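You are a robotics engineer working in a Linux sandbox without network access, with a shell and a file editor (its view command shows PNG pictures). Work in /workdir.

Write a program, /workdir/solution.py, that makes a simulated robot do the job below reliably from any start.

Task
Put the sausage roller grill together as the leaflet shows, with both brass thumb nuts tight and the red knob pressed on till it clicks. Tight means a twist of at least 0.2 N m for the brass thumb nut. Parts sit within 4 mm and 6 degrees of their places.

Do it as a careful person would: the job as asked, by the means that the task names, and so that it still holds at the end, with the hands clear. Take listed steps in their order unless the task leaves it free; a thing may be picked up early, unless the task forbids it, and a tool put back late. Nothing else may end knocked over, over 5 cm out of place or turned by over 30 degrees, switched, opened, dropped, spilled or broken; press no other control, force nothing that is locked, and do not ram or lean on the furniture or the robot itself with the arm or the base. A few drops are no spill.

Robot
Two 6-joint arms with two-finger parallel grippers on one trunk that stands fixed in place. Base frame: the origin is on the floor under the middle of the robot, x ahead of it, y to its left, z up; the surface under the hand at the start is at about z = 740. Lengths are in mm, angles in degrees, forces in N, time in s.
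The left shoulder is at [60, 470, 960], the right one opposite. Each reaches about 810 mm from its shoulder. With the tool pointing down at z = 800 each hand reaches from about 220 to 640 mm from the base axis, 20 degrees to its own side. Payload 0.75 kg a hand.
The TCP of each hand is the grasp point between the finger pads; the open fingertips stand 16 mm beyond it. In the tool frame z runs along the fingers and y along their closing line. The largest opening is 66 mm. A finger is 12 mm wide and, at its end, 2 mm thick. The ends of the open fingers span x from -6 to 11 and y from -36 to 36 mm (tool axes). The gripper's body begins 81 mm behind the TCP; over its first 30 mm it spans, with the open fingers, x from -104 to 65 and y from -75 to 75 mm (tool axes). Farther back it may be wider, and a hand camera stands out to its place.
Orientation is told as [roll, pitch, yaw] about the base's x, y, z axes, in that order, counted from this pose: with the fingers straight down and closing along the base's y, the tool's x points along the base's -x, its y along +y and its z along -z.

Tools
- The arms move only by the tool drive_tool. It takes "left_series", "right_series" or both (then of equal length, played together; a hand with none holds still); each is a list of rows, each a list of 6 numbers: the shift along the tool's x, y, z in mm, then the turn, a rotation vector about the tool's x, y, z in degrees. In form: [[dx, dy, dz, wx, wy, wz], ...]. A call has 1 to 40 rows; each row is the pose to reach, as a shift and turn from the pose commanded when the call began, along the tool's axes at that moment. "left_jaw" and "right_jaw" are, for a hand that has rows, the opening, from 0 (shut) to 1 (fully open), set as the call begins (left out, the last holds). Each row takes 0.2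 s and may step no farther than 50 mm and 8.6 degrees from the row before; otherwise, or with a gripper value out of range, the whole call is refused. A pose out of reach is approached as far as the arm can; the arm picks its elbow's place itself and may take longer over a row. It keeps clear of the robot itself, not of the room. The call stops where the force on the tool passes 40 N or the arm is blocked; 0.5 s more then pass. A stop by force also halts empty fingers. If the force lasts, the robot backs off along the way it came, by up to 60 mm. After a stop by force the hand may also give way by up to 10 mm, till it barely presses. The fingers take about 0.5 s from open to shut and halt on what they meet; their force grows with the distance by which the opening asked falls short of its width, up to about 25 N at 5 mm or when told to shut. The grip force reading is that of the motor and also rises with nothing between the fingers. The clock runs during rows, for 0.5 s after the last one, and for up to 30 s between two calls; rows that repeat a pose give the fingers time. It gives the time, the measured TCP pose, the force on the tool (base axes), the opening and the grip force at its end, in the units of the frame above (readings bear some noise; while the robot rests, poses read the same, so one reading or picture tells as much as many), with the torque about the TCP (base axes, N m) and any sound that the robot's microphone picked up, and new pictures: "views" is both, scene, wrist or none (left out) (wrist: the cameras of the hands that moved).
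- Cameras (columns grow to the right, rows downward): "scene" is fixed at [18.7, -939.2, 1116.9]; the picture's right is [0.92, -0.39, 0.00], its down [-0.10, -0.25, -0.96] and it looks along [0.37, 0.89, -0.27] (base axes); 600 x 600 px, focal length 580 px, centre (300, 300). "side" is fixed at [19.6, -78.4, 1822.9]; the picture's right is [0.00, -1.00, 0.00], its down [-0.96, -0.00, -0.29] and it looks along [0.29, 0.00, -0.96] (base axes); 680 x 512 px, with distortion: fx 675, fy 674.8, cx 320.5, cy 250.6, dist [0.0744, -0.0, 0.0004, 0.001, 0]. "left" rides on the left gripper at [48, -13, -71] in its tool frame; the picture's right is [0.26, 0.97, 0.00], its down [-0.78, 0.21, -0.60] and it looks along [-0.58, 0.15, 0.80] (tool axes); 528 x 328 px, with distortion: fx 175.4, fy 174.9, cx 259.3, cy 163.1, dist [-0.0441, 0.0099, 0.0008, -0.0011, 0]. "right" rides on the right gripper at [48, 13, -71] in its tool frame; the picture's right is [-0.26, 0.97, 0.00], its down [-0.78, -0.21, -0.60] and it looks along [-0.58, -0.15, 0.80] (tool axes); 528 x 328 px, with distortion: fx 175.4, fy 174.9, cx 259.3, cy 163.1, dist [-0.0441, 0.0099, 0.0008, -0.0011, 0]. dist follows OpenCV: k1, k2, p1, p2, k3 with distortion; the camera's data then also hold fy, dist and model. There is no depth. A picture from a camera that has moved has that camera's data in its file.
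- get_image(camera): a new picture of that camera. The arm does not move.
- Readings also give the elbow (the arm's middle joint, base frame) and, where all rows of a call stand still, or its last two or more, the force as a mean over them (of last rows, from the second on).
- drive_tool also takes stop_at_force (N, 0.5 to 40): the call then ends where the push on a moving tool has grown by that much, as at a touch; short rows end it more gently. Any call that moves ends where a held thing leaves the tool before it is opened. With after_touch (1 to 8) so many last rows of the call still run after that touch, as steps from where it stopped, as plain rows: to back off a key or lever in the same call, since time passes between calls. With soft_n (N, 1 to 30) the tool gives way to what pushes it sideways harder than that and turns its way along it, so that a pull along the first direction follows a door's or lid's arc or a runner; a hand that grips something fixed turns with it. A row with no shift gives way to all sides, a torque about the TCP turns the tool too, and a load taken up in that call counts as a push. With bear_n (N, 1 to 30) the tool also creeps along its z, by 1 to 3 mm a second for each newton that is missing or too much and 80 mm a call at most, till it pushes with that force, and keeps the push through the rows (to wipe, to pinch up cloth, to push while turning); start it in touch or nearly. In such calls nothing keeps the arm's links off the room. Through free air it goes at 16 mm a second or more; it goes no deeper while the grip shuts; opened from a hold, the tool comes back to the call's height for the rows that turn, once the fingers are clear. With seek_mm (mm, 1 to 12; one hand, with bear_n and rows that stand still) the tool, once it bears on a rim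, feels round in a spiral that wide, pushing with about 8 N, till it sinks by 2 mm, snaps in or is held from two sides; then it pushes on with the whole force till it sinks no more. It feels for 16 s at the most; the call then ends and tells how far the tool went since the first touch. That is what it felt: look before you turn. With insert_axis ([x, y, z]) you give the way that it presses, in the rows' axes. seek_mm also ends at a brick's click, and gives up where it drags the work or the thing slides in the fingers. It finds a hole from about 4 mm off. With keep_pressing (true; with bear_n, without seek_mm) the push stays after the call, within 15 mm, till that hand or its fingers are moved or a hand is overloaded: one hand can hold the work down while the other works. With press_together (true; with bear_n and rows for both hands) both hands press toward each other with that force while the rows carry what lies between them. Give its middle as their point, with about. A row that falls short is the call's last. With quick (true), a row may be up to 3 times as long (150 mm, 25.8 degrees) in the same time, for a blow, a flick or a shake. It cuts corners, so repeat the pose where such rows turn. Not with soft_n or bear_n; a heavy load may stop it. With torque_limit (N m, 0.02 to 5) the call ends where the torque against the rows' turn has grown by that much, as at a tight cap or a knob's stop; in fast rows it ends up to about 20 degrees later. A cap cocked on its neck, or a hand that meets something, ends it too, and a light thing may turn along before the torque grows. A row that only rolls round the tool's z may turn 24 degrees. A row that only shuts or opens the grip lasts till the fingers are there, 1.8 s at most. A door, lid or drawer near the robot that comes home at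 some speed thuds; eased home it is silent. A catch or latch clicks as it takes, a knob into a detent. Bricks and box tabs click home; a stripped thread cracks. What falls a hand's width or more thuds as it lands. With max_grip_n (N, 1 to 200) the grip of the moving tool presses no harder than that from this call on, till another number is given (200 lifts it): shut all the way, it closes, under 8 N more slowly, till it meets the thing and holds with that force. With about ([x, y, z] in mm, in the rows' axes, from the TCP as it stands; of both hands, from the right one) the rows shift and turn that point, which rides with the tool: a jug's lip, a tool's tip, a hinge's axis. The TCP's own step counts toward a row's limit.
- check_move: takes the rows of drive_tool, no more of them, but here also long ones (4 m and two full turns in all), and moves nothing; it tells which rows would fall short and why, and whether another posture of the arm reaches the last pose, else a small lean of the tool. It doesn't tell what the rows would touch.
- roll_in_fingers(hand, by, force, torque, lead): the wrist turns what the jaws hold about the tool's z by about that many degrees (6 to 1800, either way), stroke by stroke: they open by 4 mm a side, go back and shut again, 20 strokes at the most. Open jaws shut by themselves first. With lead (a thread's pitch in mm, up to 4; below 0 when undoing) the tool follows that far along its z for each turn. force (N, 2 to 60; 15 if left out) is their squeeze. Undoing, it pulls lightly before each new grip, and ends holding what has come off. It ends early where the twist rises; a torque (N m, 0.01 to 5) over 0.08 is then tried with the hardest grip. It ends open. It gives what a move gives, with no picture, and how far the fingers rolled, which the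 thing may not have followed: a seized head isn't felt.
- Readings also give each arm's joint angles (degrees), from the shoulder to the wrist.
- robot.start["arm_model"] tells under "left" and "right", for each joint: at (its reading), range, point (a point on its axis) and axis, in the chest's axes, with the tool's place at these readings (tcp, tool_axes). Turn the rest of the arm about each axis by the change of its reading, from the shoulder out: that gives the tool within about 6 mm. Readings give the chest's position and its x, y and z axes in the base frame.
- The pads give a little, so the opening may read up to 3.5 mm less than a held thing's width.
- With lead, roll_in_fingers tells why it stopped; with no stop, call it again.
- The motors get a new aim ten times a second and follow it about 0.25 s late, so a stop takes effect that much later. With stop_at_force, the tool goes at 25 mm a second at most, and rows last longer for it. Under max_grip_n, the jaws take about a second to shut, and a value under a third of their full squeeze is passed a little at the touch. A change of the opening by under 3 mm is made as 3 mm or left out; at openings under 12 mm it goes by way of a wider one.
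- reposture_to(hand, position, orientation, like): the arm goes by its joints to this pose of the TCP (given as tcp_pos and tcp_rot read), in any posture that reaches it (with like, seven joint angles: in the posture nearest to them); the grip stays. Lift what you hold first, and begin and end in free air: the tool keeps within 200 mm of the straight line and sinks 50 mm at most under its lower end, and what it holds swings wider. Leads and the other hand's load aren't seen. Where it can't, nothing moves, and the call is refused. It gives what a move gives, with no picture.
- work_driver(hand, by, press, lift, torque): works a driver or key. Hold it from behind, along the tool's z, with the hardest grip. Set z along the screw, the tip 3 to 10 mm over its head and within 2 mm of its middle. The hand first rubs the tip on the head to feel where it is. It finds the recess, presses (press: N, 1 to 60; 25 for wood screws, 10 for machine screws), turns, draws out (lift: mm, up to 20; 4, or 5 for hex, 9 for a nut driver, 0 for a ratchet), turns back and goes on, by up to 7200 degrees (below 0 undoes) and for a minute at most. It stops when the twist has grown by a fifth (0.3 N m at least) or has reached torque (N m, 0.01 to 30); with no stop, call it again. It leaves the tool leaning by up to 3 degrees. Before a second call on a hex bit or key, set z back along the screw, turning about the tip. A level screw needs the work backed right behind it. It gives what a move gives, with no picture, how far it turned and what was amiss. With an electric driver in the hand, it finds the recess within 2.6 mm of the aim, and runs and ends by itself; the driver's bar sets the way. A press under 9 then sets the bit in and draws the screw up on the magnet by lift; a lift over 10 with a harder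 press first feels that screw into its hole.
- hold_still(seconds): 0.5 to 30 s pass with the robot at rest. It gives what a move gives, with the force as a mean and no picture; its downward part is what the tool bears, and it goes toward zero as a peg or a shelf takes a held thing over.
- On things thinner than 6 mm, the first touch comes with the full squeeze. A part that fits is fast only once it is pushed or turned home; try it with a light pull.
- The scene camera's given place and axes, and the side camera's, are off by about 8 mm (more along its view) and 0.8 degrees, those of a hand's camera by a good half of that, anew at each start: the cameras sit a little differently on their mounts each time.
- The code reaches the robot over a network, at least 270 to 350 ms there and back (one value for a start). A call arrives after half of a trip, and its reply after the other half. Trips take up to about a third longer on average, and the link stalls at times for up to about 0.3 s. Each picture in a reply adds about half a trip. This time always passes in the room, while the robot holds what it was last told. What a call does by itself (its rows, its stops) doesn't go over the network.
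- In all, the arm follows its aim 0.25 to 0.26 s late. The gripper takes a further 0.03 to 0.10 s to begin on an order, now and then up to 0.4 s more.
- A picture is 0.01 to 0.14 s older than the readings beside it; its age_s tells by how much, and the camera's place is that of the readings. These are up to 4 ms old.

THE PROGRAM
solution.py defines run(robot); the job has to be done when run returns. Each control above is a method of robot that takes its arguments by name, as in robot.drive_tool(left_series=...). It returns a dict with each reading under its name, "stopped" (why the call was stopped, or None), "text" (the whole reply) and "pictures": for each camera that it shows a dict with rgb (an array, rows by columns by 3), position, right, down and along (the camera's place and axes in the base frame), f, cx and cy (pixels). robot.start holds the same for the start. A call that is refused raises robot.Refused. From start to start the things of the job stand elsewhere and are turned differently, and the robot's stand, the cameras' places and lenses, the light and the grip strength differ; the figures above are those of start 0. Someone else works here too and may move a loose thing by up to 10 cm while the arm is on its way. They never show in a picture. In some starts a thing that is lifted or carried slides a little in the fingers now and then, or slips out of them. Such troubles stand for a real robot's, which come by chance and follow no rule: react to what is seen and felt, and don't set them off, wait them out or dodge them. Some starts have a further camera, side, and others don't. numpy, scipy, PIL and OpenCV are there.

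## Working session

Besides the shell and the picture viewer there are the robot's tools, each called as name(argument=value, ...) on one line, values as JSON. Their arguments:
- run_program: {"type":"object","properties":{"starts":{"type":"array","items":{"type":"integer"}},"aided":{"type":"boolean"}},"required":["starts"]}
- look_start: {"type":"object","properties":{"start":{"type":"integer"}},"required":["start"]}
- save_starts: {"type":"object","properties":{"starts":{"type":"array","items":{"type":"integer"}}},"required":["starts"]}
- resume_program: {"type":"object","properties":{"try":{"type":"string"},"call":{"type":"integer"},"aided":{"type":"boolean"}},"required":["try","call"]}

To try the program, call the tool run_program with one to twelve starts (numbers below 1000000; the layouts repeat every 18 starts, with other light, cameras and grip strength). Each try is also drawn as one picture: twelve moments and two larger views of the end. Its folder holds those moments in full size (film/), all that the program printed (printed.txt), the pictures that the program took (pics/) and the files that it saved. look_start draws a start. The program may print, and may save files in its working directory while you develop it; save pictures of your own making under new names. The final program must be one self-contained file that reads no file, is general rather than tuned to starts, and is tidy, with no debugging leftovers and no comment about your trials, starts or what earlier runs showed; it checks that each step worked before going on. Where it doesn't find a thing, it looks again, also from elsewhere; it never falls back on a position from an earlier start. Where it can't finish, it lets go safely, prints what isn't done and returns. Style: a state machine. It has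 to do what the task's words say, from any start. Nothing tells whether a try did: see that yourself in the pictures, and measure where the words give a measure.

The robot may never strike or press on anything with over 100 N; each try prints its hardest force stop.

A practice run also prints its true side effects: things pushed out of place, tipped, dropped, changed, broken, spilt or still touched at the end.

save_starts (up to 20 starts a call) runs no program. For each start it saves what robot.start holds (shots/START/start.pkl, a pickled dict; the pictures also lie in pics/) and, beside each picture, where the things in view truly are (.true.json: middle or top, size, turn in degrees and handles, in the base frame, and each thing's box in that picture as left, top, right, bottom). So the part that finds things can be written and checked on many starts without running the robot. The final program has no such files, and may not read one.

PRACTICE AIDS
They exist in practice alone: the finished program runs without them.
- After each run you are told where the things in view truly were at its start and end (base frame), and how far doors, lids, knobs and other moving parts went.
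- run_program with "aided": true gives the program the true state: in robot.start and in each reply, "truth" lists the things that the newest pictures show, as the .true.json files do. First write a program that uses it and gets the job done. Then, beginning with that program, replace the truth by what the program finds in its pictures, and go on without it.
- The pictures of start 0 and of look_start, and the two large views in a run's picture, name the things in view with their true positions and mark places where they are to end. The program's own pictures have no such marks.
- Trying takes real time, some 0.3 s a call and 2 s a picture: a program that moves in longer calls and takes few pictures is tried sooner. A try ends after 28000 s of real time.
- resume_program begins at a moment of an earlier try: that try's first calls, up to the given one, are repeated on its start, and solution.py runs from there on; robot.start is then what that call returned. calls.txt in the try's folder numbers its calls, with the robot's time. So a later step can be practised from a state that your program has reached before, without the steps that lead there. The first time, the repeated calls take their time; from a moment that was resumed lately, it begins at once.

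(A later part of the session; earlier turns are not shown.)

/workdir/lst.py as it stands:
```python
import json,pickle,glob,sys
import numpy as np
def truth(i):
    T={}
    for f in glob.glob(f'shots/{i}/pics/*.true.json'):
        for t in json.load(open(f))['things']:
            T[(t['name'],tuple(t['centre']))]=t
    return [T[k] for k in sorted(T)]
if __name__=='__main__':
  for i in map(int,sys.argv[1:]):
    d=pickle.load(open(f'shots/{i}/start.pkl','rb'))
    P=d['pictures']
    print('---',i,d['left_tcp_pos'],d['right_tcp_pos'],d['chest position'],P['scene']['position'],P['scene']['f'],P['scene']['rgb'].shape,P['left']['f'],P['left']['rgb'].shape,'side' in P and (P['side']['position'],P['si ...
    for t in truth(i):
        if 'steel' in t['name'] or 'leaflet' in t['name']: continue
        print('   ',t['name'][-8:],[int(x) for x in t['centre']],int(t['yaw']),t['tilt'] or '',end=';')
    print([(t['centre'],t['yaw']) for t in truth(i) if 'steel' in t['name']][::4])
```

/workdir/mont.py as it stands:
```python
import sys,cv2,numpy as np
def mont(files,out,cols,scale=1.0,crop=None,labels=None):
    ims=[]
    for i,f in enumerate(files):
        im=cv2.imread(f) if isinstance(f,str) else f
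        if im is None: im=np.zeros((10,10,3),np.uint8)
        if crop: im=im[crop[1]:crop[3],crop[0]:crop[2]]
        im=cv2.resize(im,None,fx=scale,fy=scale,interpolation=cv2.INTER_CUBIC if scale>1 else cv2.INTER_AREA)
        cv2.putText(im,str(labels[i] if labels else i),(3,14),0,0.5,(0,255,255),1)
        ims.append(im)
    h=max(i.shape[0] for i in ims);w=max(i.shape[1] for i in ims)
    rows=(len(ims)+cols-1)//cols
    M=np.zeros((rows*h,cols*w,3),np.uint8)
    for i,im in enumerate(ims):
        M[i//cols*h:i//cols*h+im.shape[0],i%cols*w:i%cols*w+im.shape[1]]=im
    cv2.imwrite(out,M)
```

View /workdir/tmp/b.png

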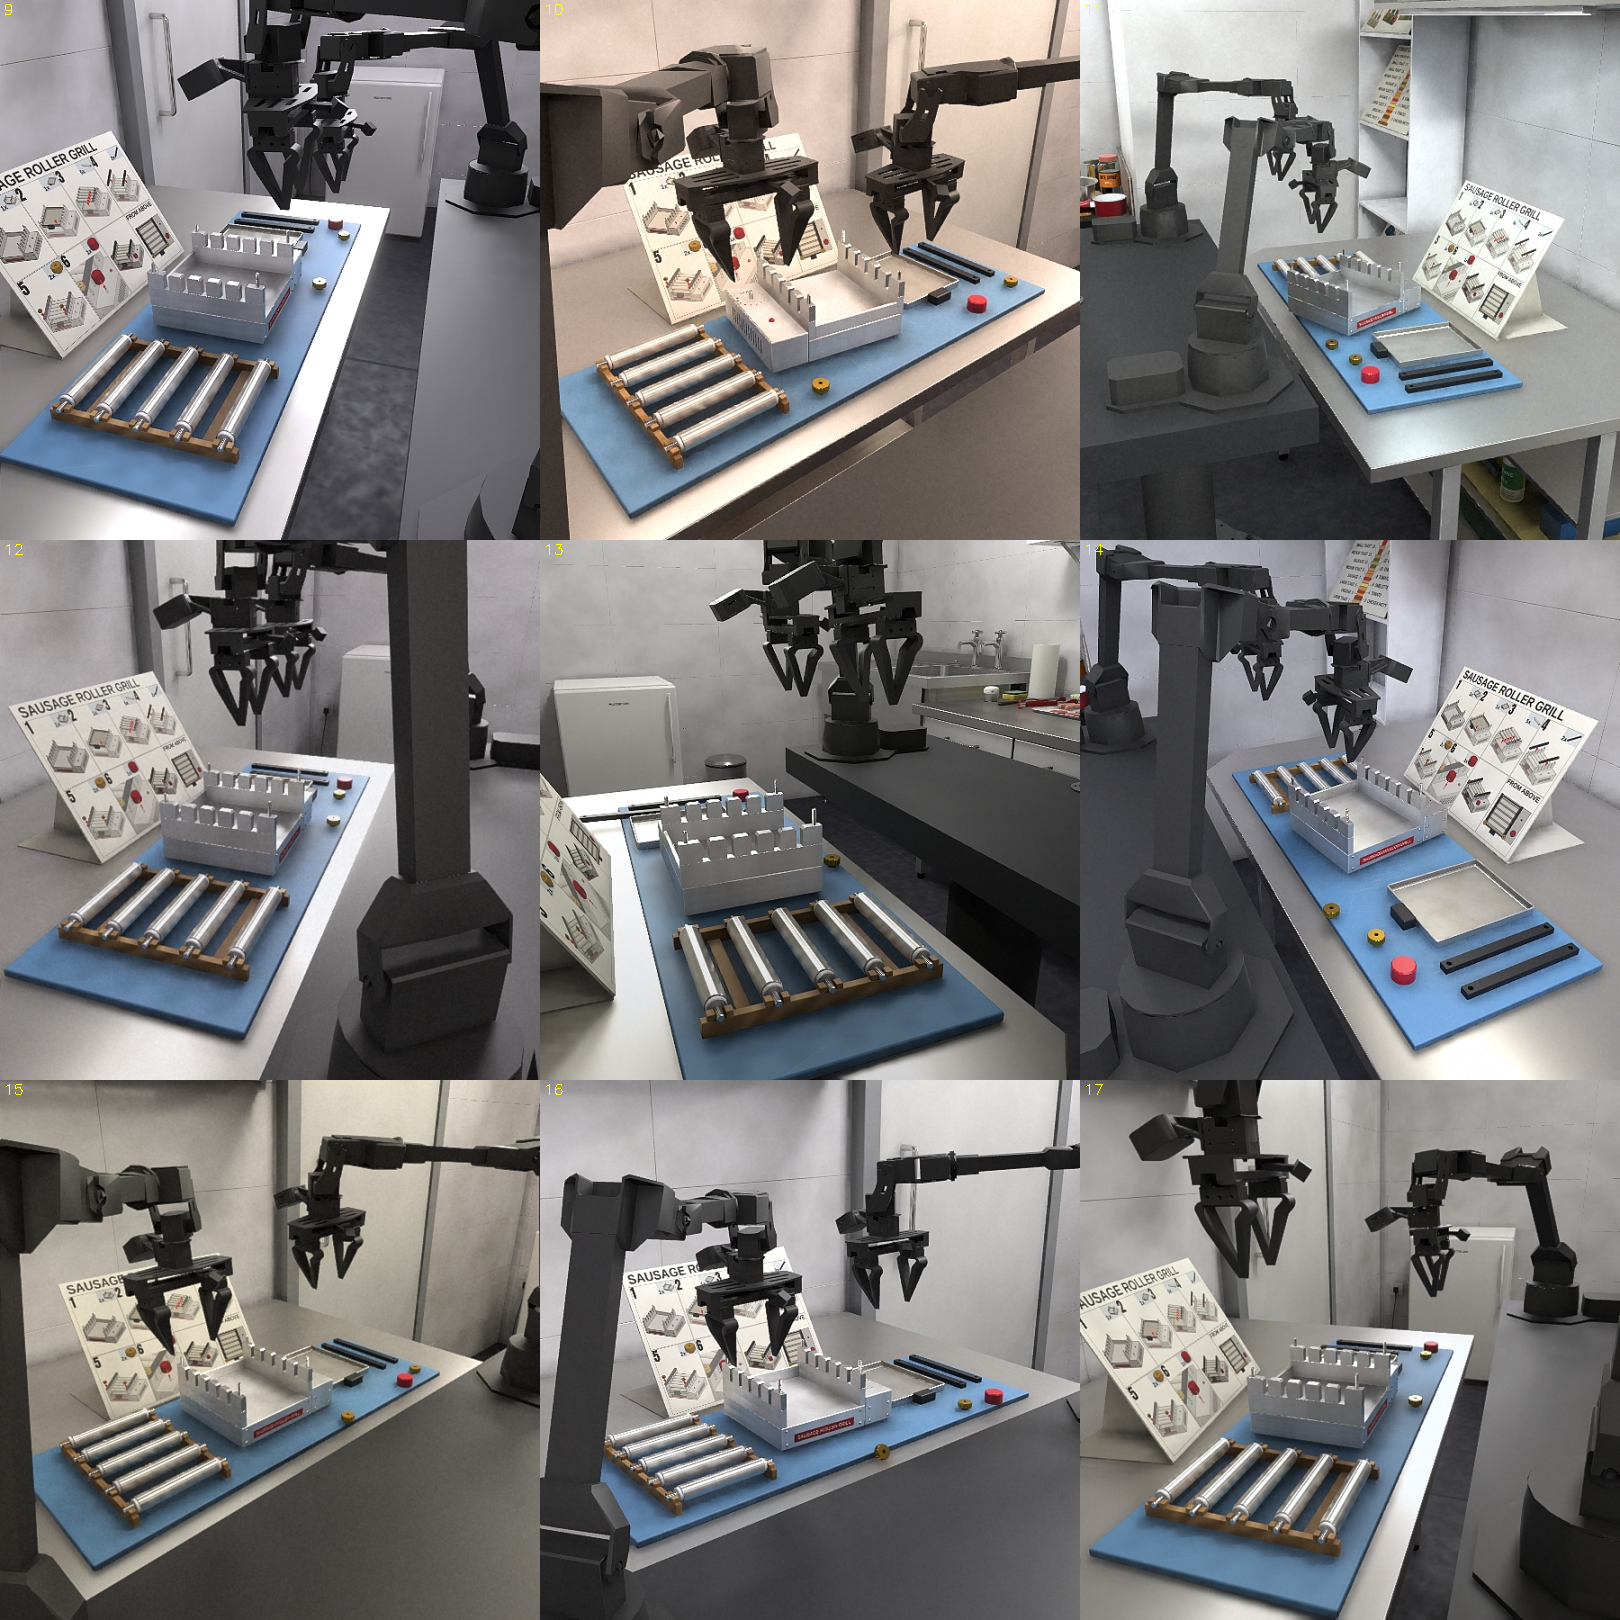

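```bash
cd /workdir; python3 -c "
from mont import *
import cv2
im=cv2.imread('shots/1/pics/000_scene.png')[170:430,20:310]
cv2.imwrite('tmp/a.png',cv2.resize(im,None,fx=5,fy=5,interpolation=cv2.INTER_LANCZOS4))
im=cv2.imread('shots/5/pics/000_side.png')[0:290,330:640]
cv2.imwrite('tmp/b.png',cv2.resize(im,None,fx=5,fy=5,interpolation=cv2.INTER_LANCZOS4))
"
```

```text
(no output)
```

View /workdir/tmp/b.png

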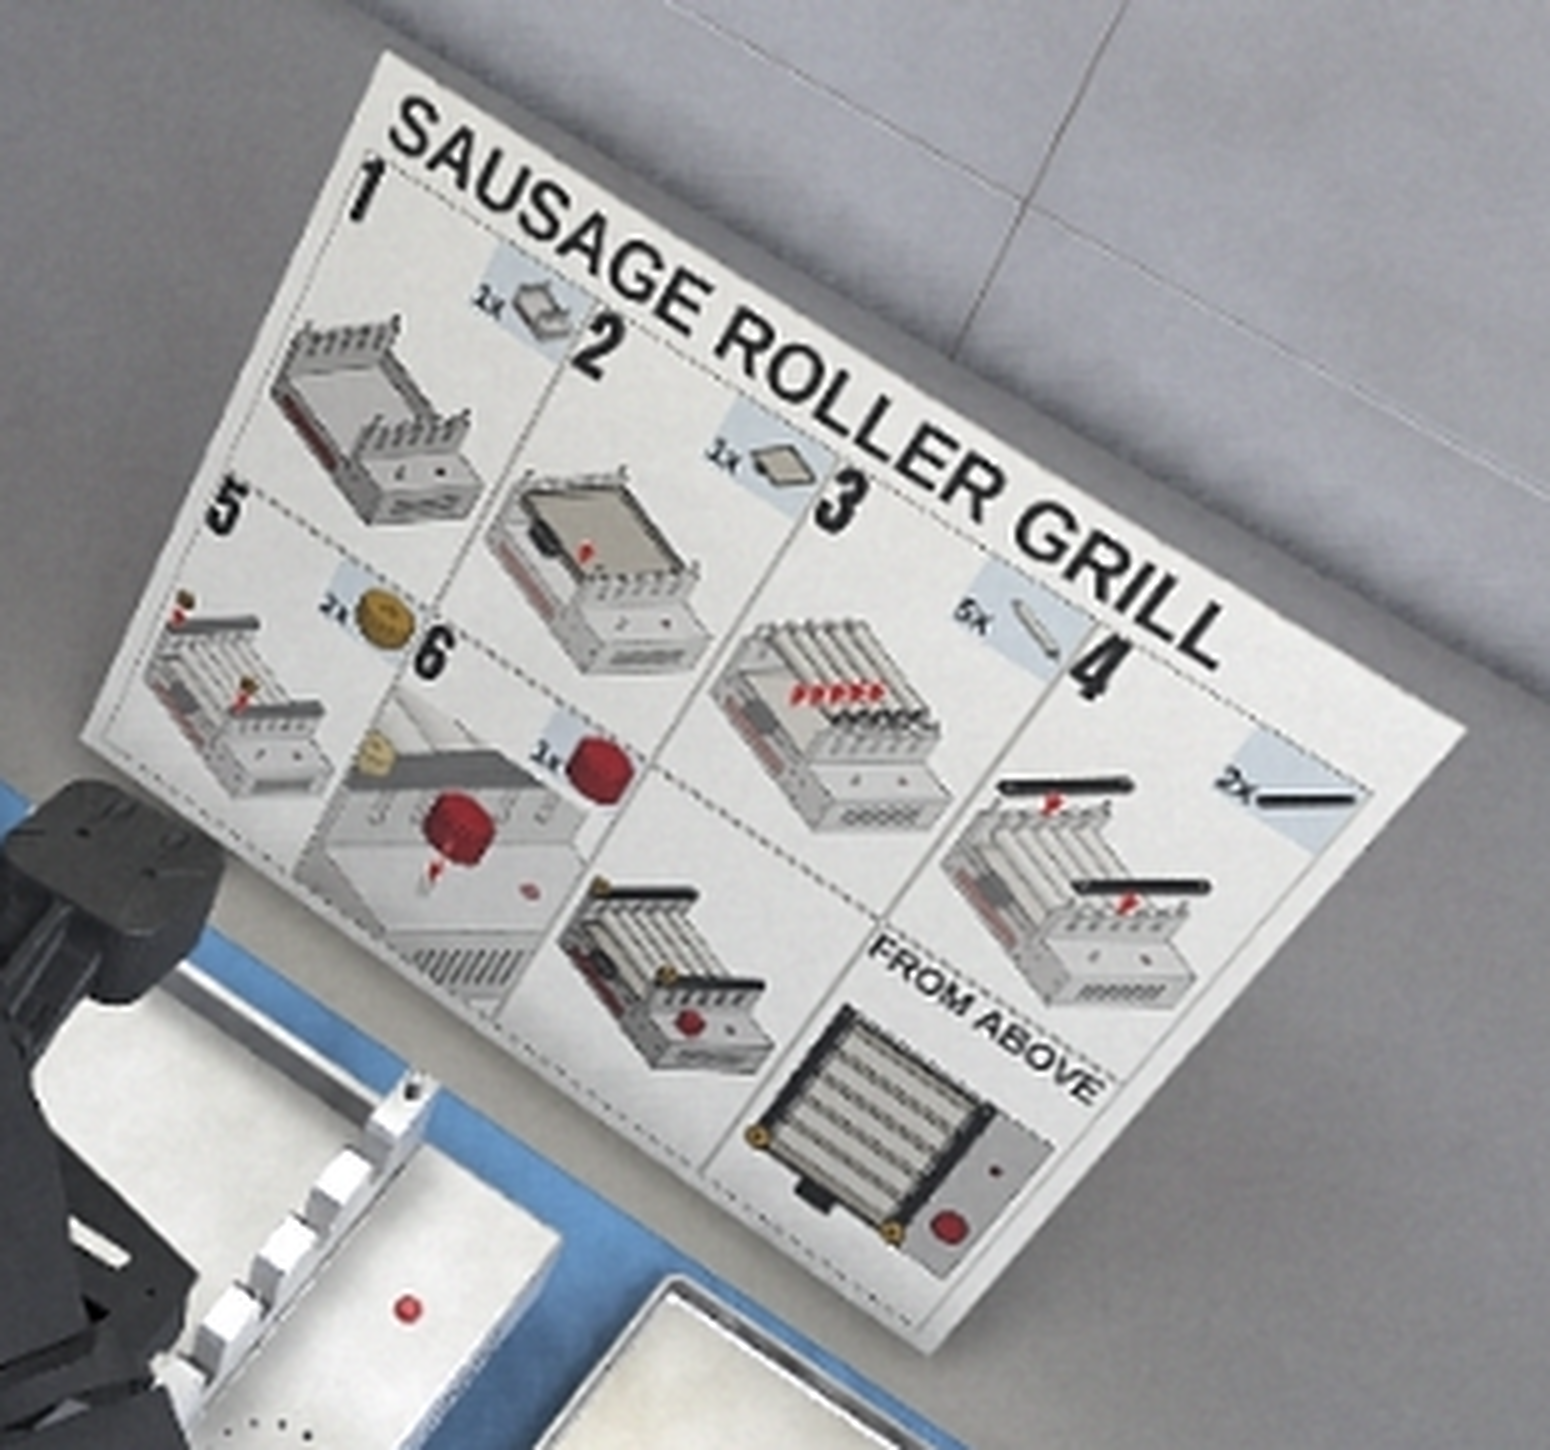

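look_start(start=1)

```text
t: 0.0
left_tcp_pos: [266.5, 111.6, 1086.4]
left_tcp_rot: [0.8, 0.6, -0.2]
left_contact_force: [-0.3, 1.3, 0.8]
left_ft_torque: [0.02, 0.01, -0.02]
left_gripper_width: 66.0
left_finger_force: 0.2
left_joint angles: [60.0, 12.0, 0.0, 69.4, 0.1, 99.6, 59.8]
left_elbow: [119.7, 365.9, 1241.0]
right_tcp_pos: [277.4, -78.7, 1065.3]
right_tcp_rot: [-0.8, 0.4, 0.3]
right_contact_force: [0.5, -0.5, -0.5]
right_ft_torque: [0.04, -0.03, -0.02]
right_gripper_width: 66.0
right_finger_force: 0.0
right_joint angles: [60.9, 18.9, 0.0, 63.4, 0.0, 98.6, 60.6]
right_elbow: [134.1, -336.0, 1225.1]
chest position: [-0.0, -0.0, 960.0]
chest axes: [[1.0, 0.0, 0.0], [0.0, 1.0, 0.0], [0.0, 0.0, 1.0]]
pictures: runs/002_start1/pics/000_scene.png, runs/002_start1/pics/000_right.png, runs/002_start1/pics/000_left.png, runs/002_start1/pics/000_side.png
```

```bash
cd /workdir; python3 -c "
from mont import *
mont(['runs/002_start1/pics/000_scene.png','runs/002_start1/pics/000_side.png'],'tmp/a.png',2,1.5)
mont([f'shots/{i}/pics/000_{c}.png' for i in range(6) for c in ('left','right')],'tmp/b.png',2,1.3)
"; ls runs/002_start1 runs/002_start1/pics
```

```text
runs/002_start1:
pics

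runs/002_start1/pics:
000_left.json
000_left.png
000_right.json
000_right.png
000_scene.json
000_scene.png
000_side.json
000_side.png
```

View /workdir/tmp/a.png

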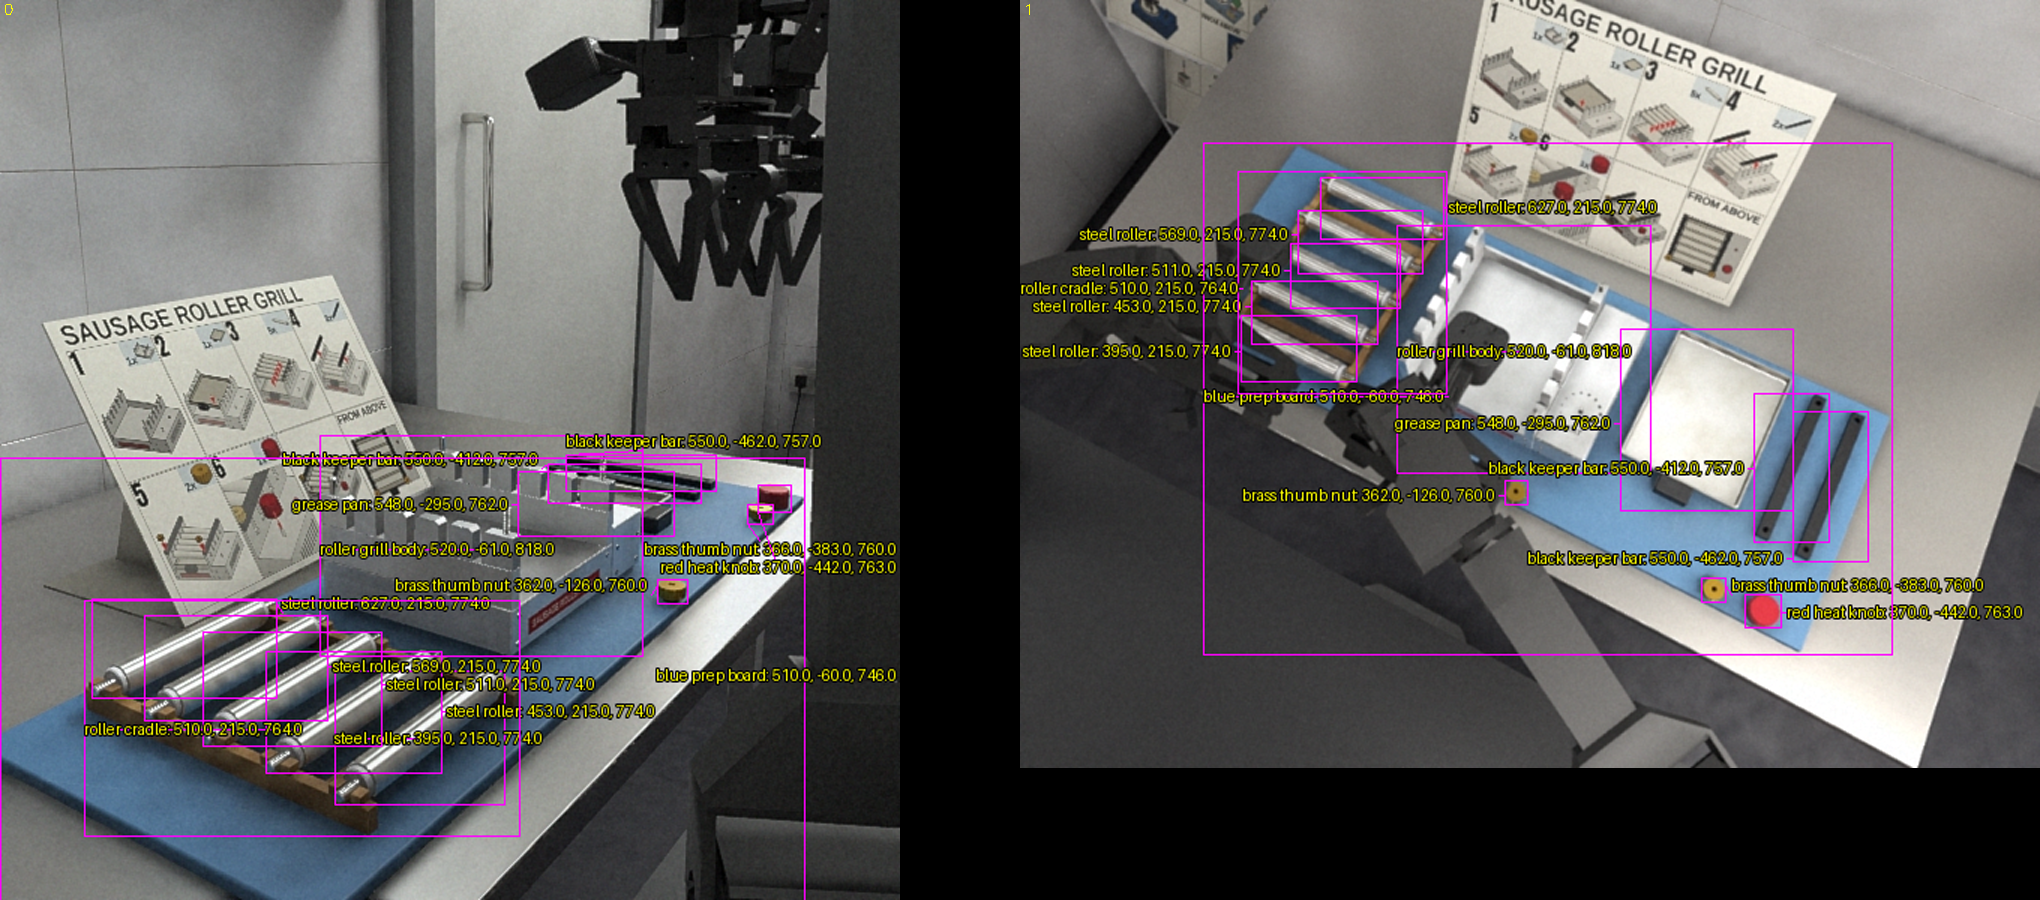

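View /workdir/tmp/b.png

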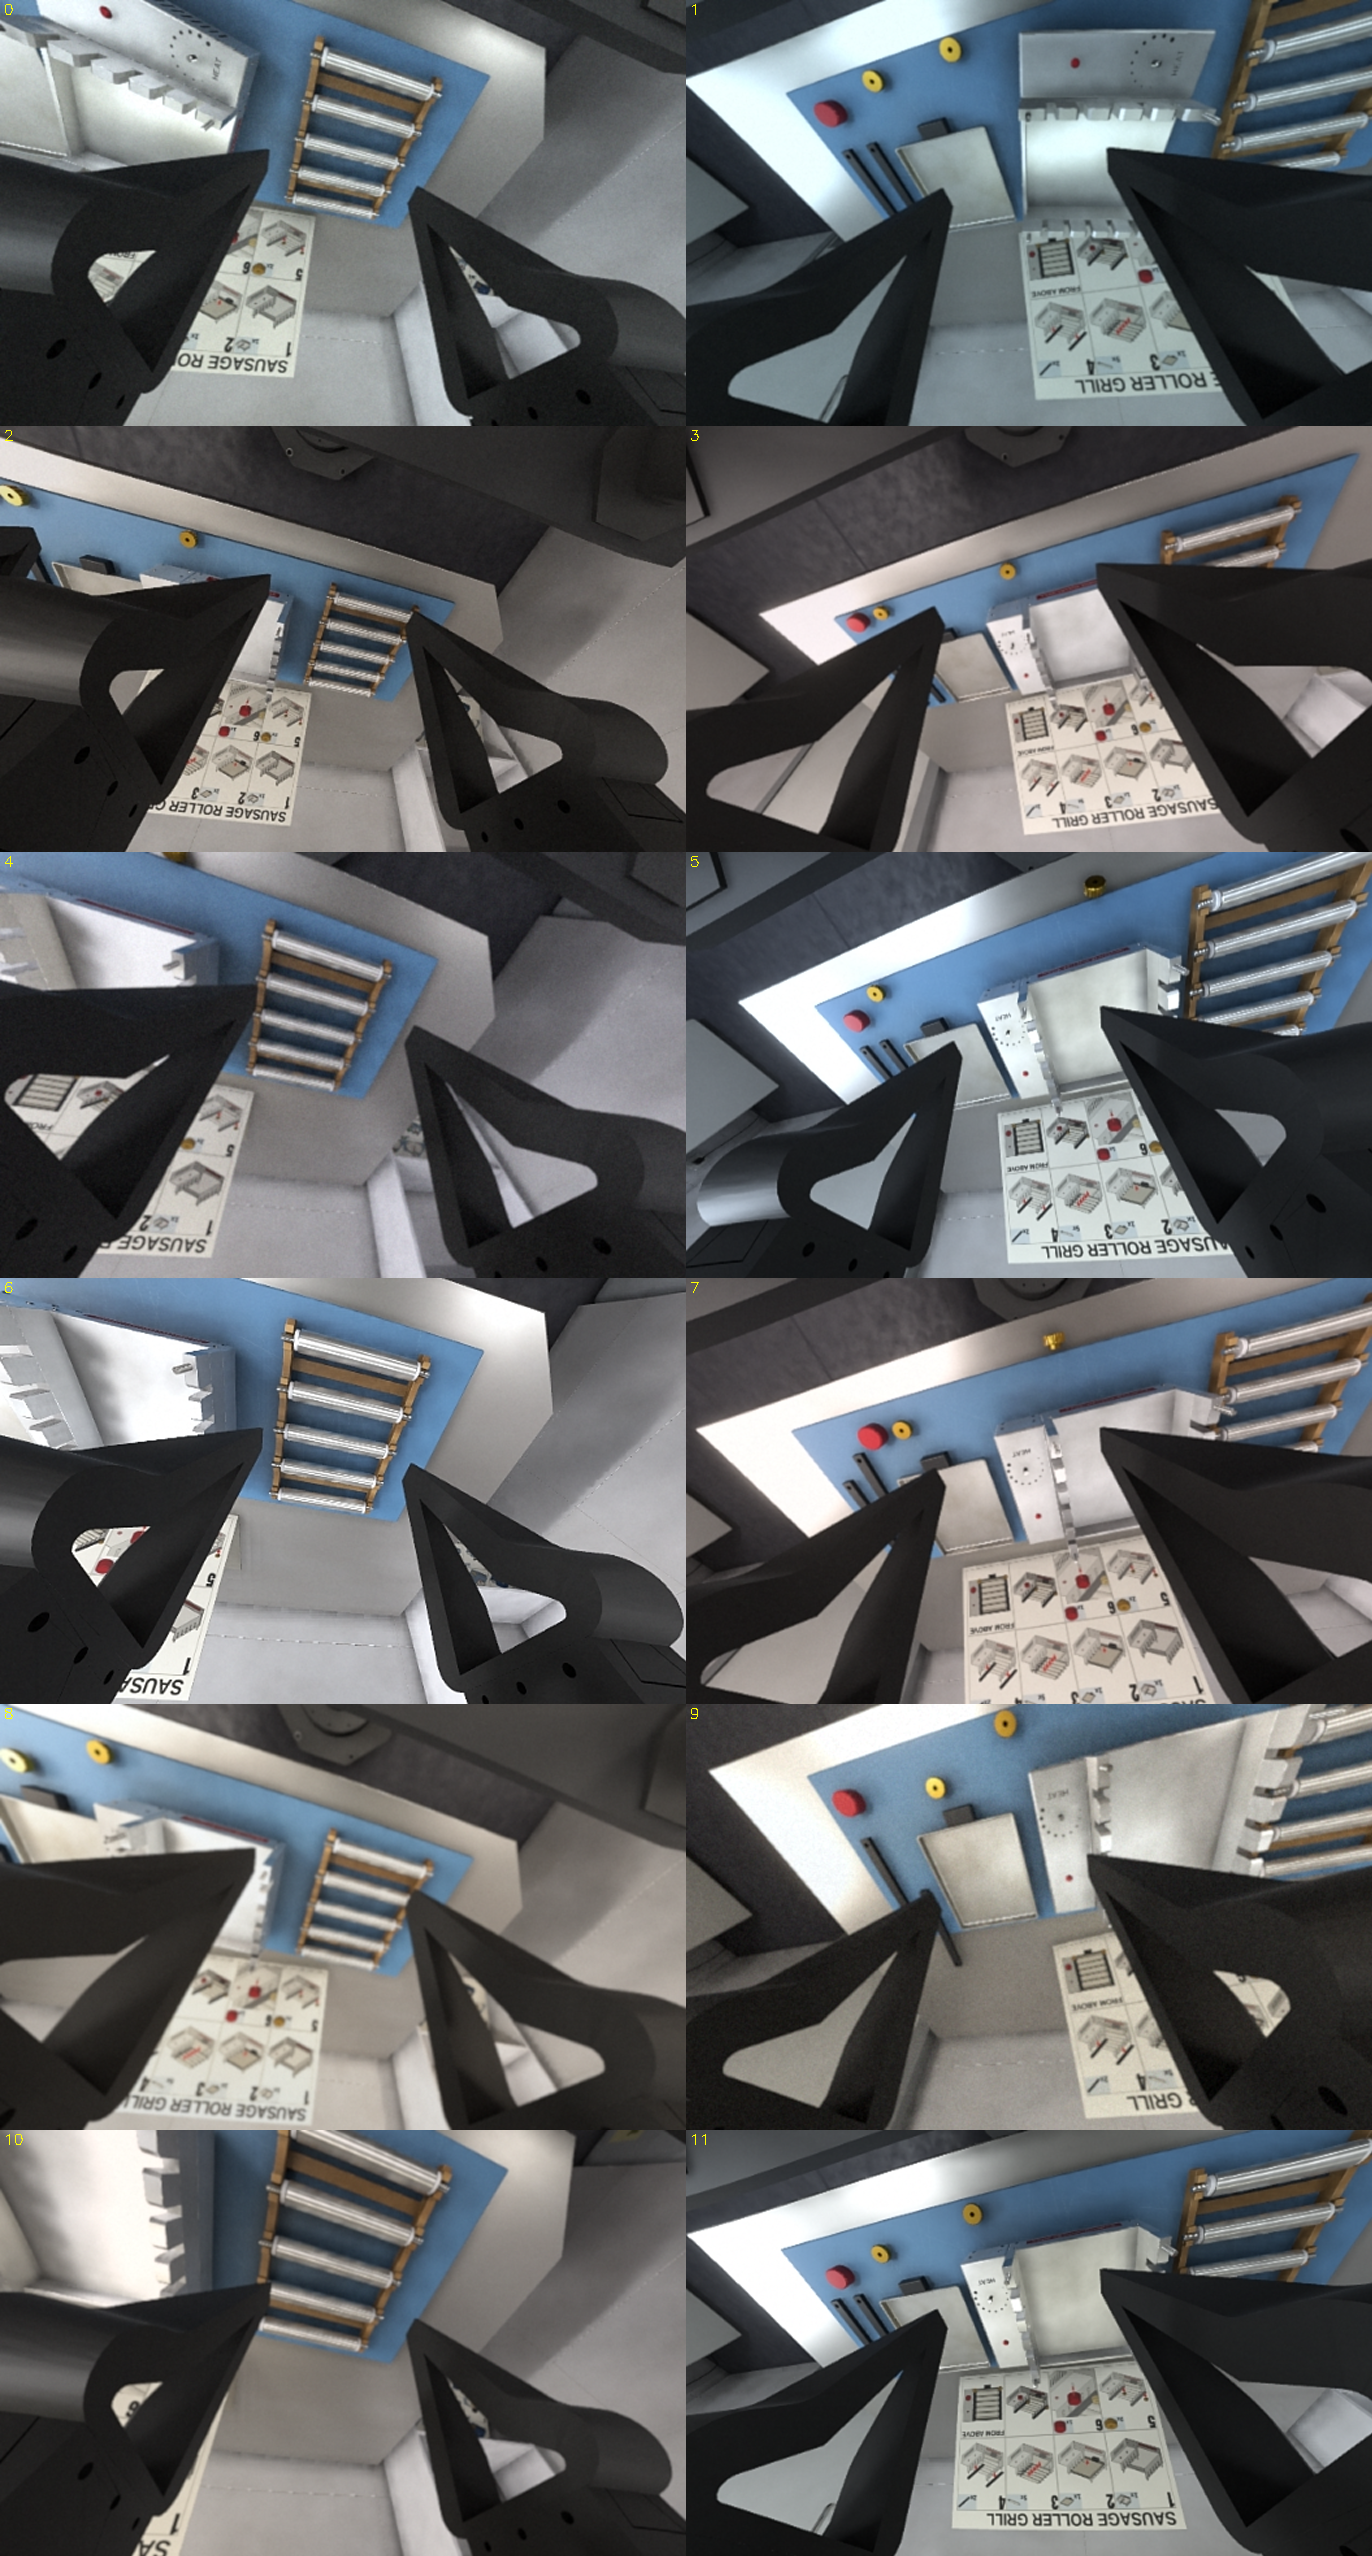

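```bash
cd /workdir
cat > solution.py <<'E'
import numpy as np, pickle, os, sys, time
from scipy.spatial.transform import Rotation as Rot
R0=np.diag([-1.,1,-1])
def pose(r,h):
    T=np.eye(4);T[:3,:3]=Rot.from_euler('xyz',r[h+'_tcp_rot'],degrees=True).as_matrix()@R0;T[:3,3]=r[h+'_tcp_pos'];return T
def run(robot):
    print(os.getcwd(), sys.version, os.listdir('.'))
    print([k for k in robot.start], robot.start.get('truth'))
    def show(r,h='right'):
        print(r['t'],r[h+'_tcp_pos'],r[h+'_tcp_rot'],r[h+'_contact_force'],r[h+'_joint angles'],r['stopped'])
    show(robot.start)
    r=robot.drive_tool(right_series=[[0,0,0,0,0,0]]);show(r);print(r['text'])
    for d in (1,1,1,1,1,1,-1,-1,-1,-1,-1,-1):
        r=robot.drive_tool(right_series=[[d,0,0,0,0,0]]);show(r)
    print('y')
    for d in (1,1,1,1,1,1,-1,-1,-1,-1,-1,-1):
        r=robot.drive_tool(right_series=[[0,d,0,0,0,0]]);show(r)
    print('z')
    for d in (1,1,1,1,1,1,-1,-1,-1,-1,-1,-1):
        r=robot.drive_tool(right_series=[[0,0,d,0,0,0]]);show(r)
    print('big')
    r=robot.drive_tool(right_series=[[-40,0,0,0,0,0],[-80,0,0,0,0,0],[-120,0,0,0,0,0]]);show(r)
    r=robot.hold_still(seconds=1);show(r)
    r=robot.drive_tool(right_series=[[40,0,0,0,0,0],[80,0,0,0,0,0],[120,0,0,0,0,0]]);show(r)
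    r=robot.hold_still(seconds=1);show(r)
    r=robot.reposture_to(hand='right',position=[400,-150,1000],orientation=[0,0,0]);show(r);print(r['text'])
    r=robot.check_move(right_series=[[-400,0,0,0,0,0]]);print(r)
    r=robot.get_image(camera='right');print(r.keys(),r['text'])
E
```

```text
(no output)
```

run_program(starts=[5], aided=true)

```text
start 5: the program ran to its end; ended at 50 s after 44 calls; force stops 0; side effects: none; picture: runs/003_start5/film.png
truly, at the start (base frame, mm): roller grill body middle [420.0, -61.0, 818.0], turned -90.0 degrees; grease pan middle [448.0, -295.0, 762.0], turned -90.0 degrees; steel roller middle [295.0, 215.0, 774.0], turned -90.0 degrees; steel roller middle [353.0, 215.0, 774.0], turned -90.0 degrees; steel roller middle [411.0, 215.0, 774.0], turned -90.0 degrees; steel roller middle [469.0, 215.0, 774.0], turned -90.0 degrees; steel roller middle [527.0, 215.0, 774.0], turned -90.0 degrees; black keeper bar middle [450.0, -412.0, 757.0], turned -90.0 degrees; black keeper bar middle [450.0, -462.0, 757.0], turned -90.0 degrees; brass thumb nut middle [270.0, -159.0, 760.0], turned -76.0 degrees; brass thumb nut middle [292.0, -320.0, 760.0], turned -90.0 degrees; red heat knob middle [312.0, -415.0, 763.0], turned -120.0 degrees; roller cradle middle [410.0, 215.0, 764.0], turned -90.0 degrees; blue prep board middle [410.0, -60.0, 746.0], turned -90.0 degrees
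truly, at the end (base frame, mm): roller grill body middle [420.0, -61.0, 818.0], turned -90.0 degrees; grease pan middle [448.0, -295.0, 762.0], turned -90.0 degrees; steel roller middle [295.0, 215.0, 774.0], turned -90.0 degrees; steel roller middle [353.0, 215.0, 774.0], turned -90.0 degrees; steel roller middle [411.0, 215.0, 774.0], turned -90.0 degrees; steel roller middle [469.0, 215.0, 774.0], turned -90.0 degrees; steel roller middle [527.0, 215.0, 774.0], turned -90.0 degrees; black keeper bar middle [450.0, -412.0, 757.0], turned -90.0 degrees; black keeper bar middle [450.0, -462.0, 757.0], turned -90.0 degrees; brass thumb nut middle [270.0, -159.0, 760.0], turned -76.0 degrees; brass thumb nut middle [292.0, -320.0, 760.0], turned -90.0 degrees; red heat knob middle [312.0, -415.0, 763.0], turned -120.0 degrees; roller cradle middle [410.0, 215.0, 764.0], turned -90.0 degrees; blue prep board middle [410.0, -60.0, 746.0], turned -90.0 degrees; roller grill leaflet middle [698.0, -105.0, 873.0], turned -92.0 degrees
rees; no clear posture reaches the last pose from here)', 'right hand would fall short': 'row 1 (row 1: the arm is stretched; short by 285.0 mm and 0.0 degrees; no clear posture reaches the last pose from here)', 'truth': [{'name': 'roller grill body', 'centre': [420.0, -61.0, 818.0], 'size': [247.0, 200.0, 132.0], 'yaw': -90.0, 'tilt': 0, 'foot_top_z': [752.0, 884.0]}, {'name': 'grease pan', 'centre': [448.0, -295.0, 762.0], 'size': [155.0, 214.0, 20.0], 'yaw': -90.0, 'tilt': 0, 'foot_top_z': [752.0, 772.0]}, {'name': 'steel roller', 'centre': [295.0, 215.0, 774.0], 'size': [188.0, 25.0, 25.0], 'yaw': -90.0, 'tilt': 11, 'foot_top_z': [759.0, 789.0]}, {'name': 'steel roller', 'centre': [353.0, 215.0, 774.0], 'size': [188.0, 25.0, 25.0], 'yaw':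 -90.0, 'tilt': 11, 'foot_top_z': [759.0, 789.0]}, {'name': 'steel roller', 'centre': [411.0, 215.0, 774.0], 'size': [188.0, 25.0, 25.0], 'yaw': -90.0, 'tilt': 11, 'foot_top_z': [759.0, 789.0]}, {'name': 'steel roller', 'centre': [469.0, 215.0, 774.0], 'size': [188.0, 25.0, 25.0], 'yaw': -90.0, 'tilt': 11, 'foot_top_z': [759.0, 789.0]}, {'name': 'steel roller', 'centre': [527.0, 215.0, 774.0], 'size': [188.0, 25.0, 25.0], 'yaw': -90.0, 'tilt': 11, 'foot_top_z': [759.0, 789.0]}, {'name': 'black keeper bar', 'centre': [450.0, -412.0, 757.0], 'size': [16.0, 200.0, 11.0], 'yaw': -90.0, 'tilt': 0, 'foot_top_z': [752.0, 763.0]}, {'name': 'black keeper bar', 'centre': [450.0, -462.0, 757.0], 'size': [16.0, 200.0, 11.0], 'yaw': -90.0, 'tilt': 0, 'foot_top_z': [752.0, 763.0]}, {'name': 'brass thumb nut', 'centre': [270.0, -159.0, 760.0], 'size': [27.0, 27.0, 16.0], 'yaw': -76.0, 'tilt': 0, 'foot_top_z': [752.0, 768.0]}, {'name': 'brass thumb nut', 'centre': [292.0, -320.0, 760.0], 'size': [27.0, 27.0, 16.0], 'yaw': -90.0, 'tilt': 0, 'foot_top_z': [752.0, 768.0]}, {'name': 'red heat knob', 'centre': [312.0, -415.0, 763.0], 'size': [36.0, 36.0, 22.0], 'yaw': -120.0, 'tilt': 0, 'foot_top_z': [752.0, 774.0]}, {'name': 'roller cradle', 'centre': [410.0, 215.0, 764.0], 'size': [180.0, 270.0, 25.0], 'yaw': -90.0, 'tilt': 0, 'foot_top_z': [752.0, 777.0]}, {'name': 'blue prep board', 'centre': [410.0, -60.0, 746.0], 'size': [880.0, 320.0, 12.0], 'yaw': -90.0, 'tilt': 0, 'foot_top_z': [740.0, 752.0]}, {'name': 'roller grill leaflet', 'centre': [698.0, -105.0, 873.0], 'size': [420.0, 193.0, 265.0], 'yaw': -92.0, 'tilt': 0, 'foot_top_z': [740.0, 1005.0]}], 'pictures': {}}
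dict_keys(['stopped', 'text', 'taken', 'truth', 'pictures']) taken
```

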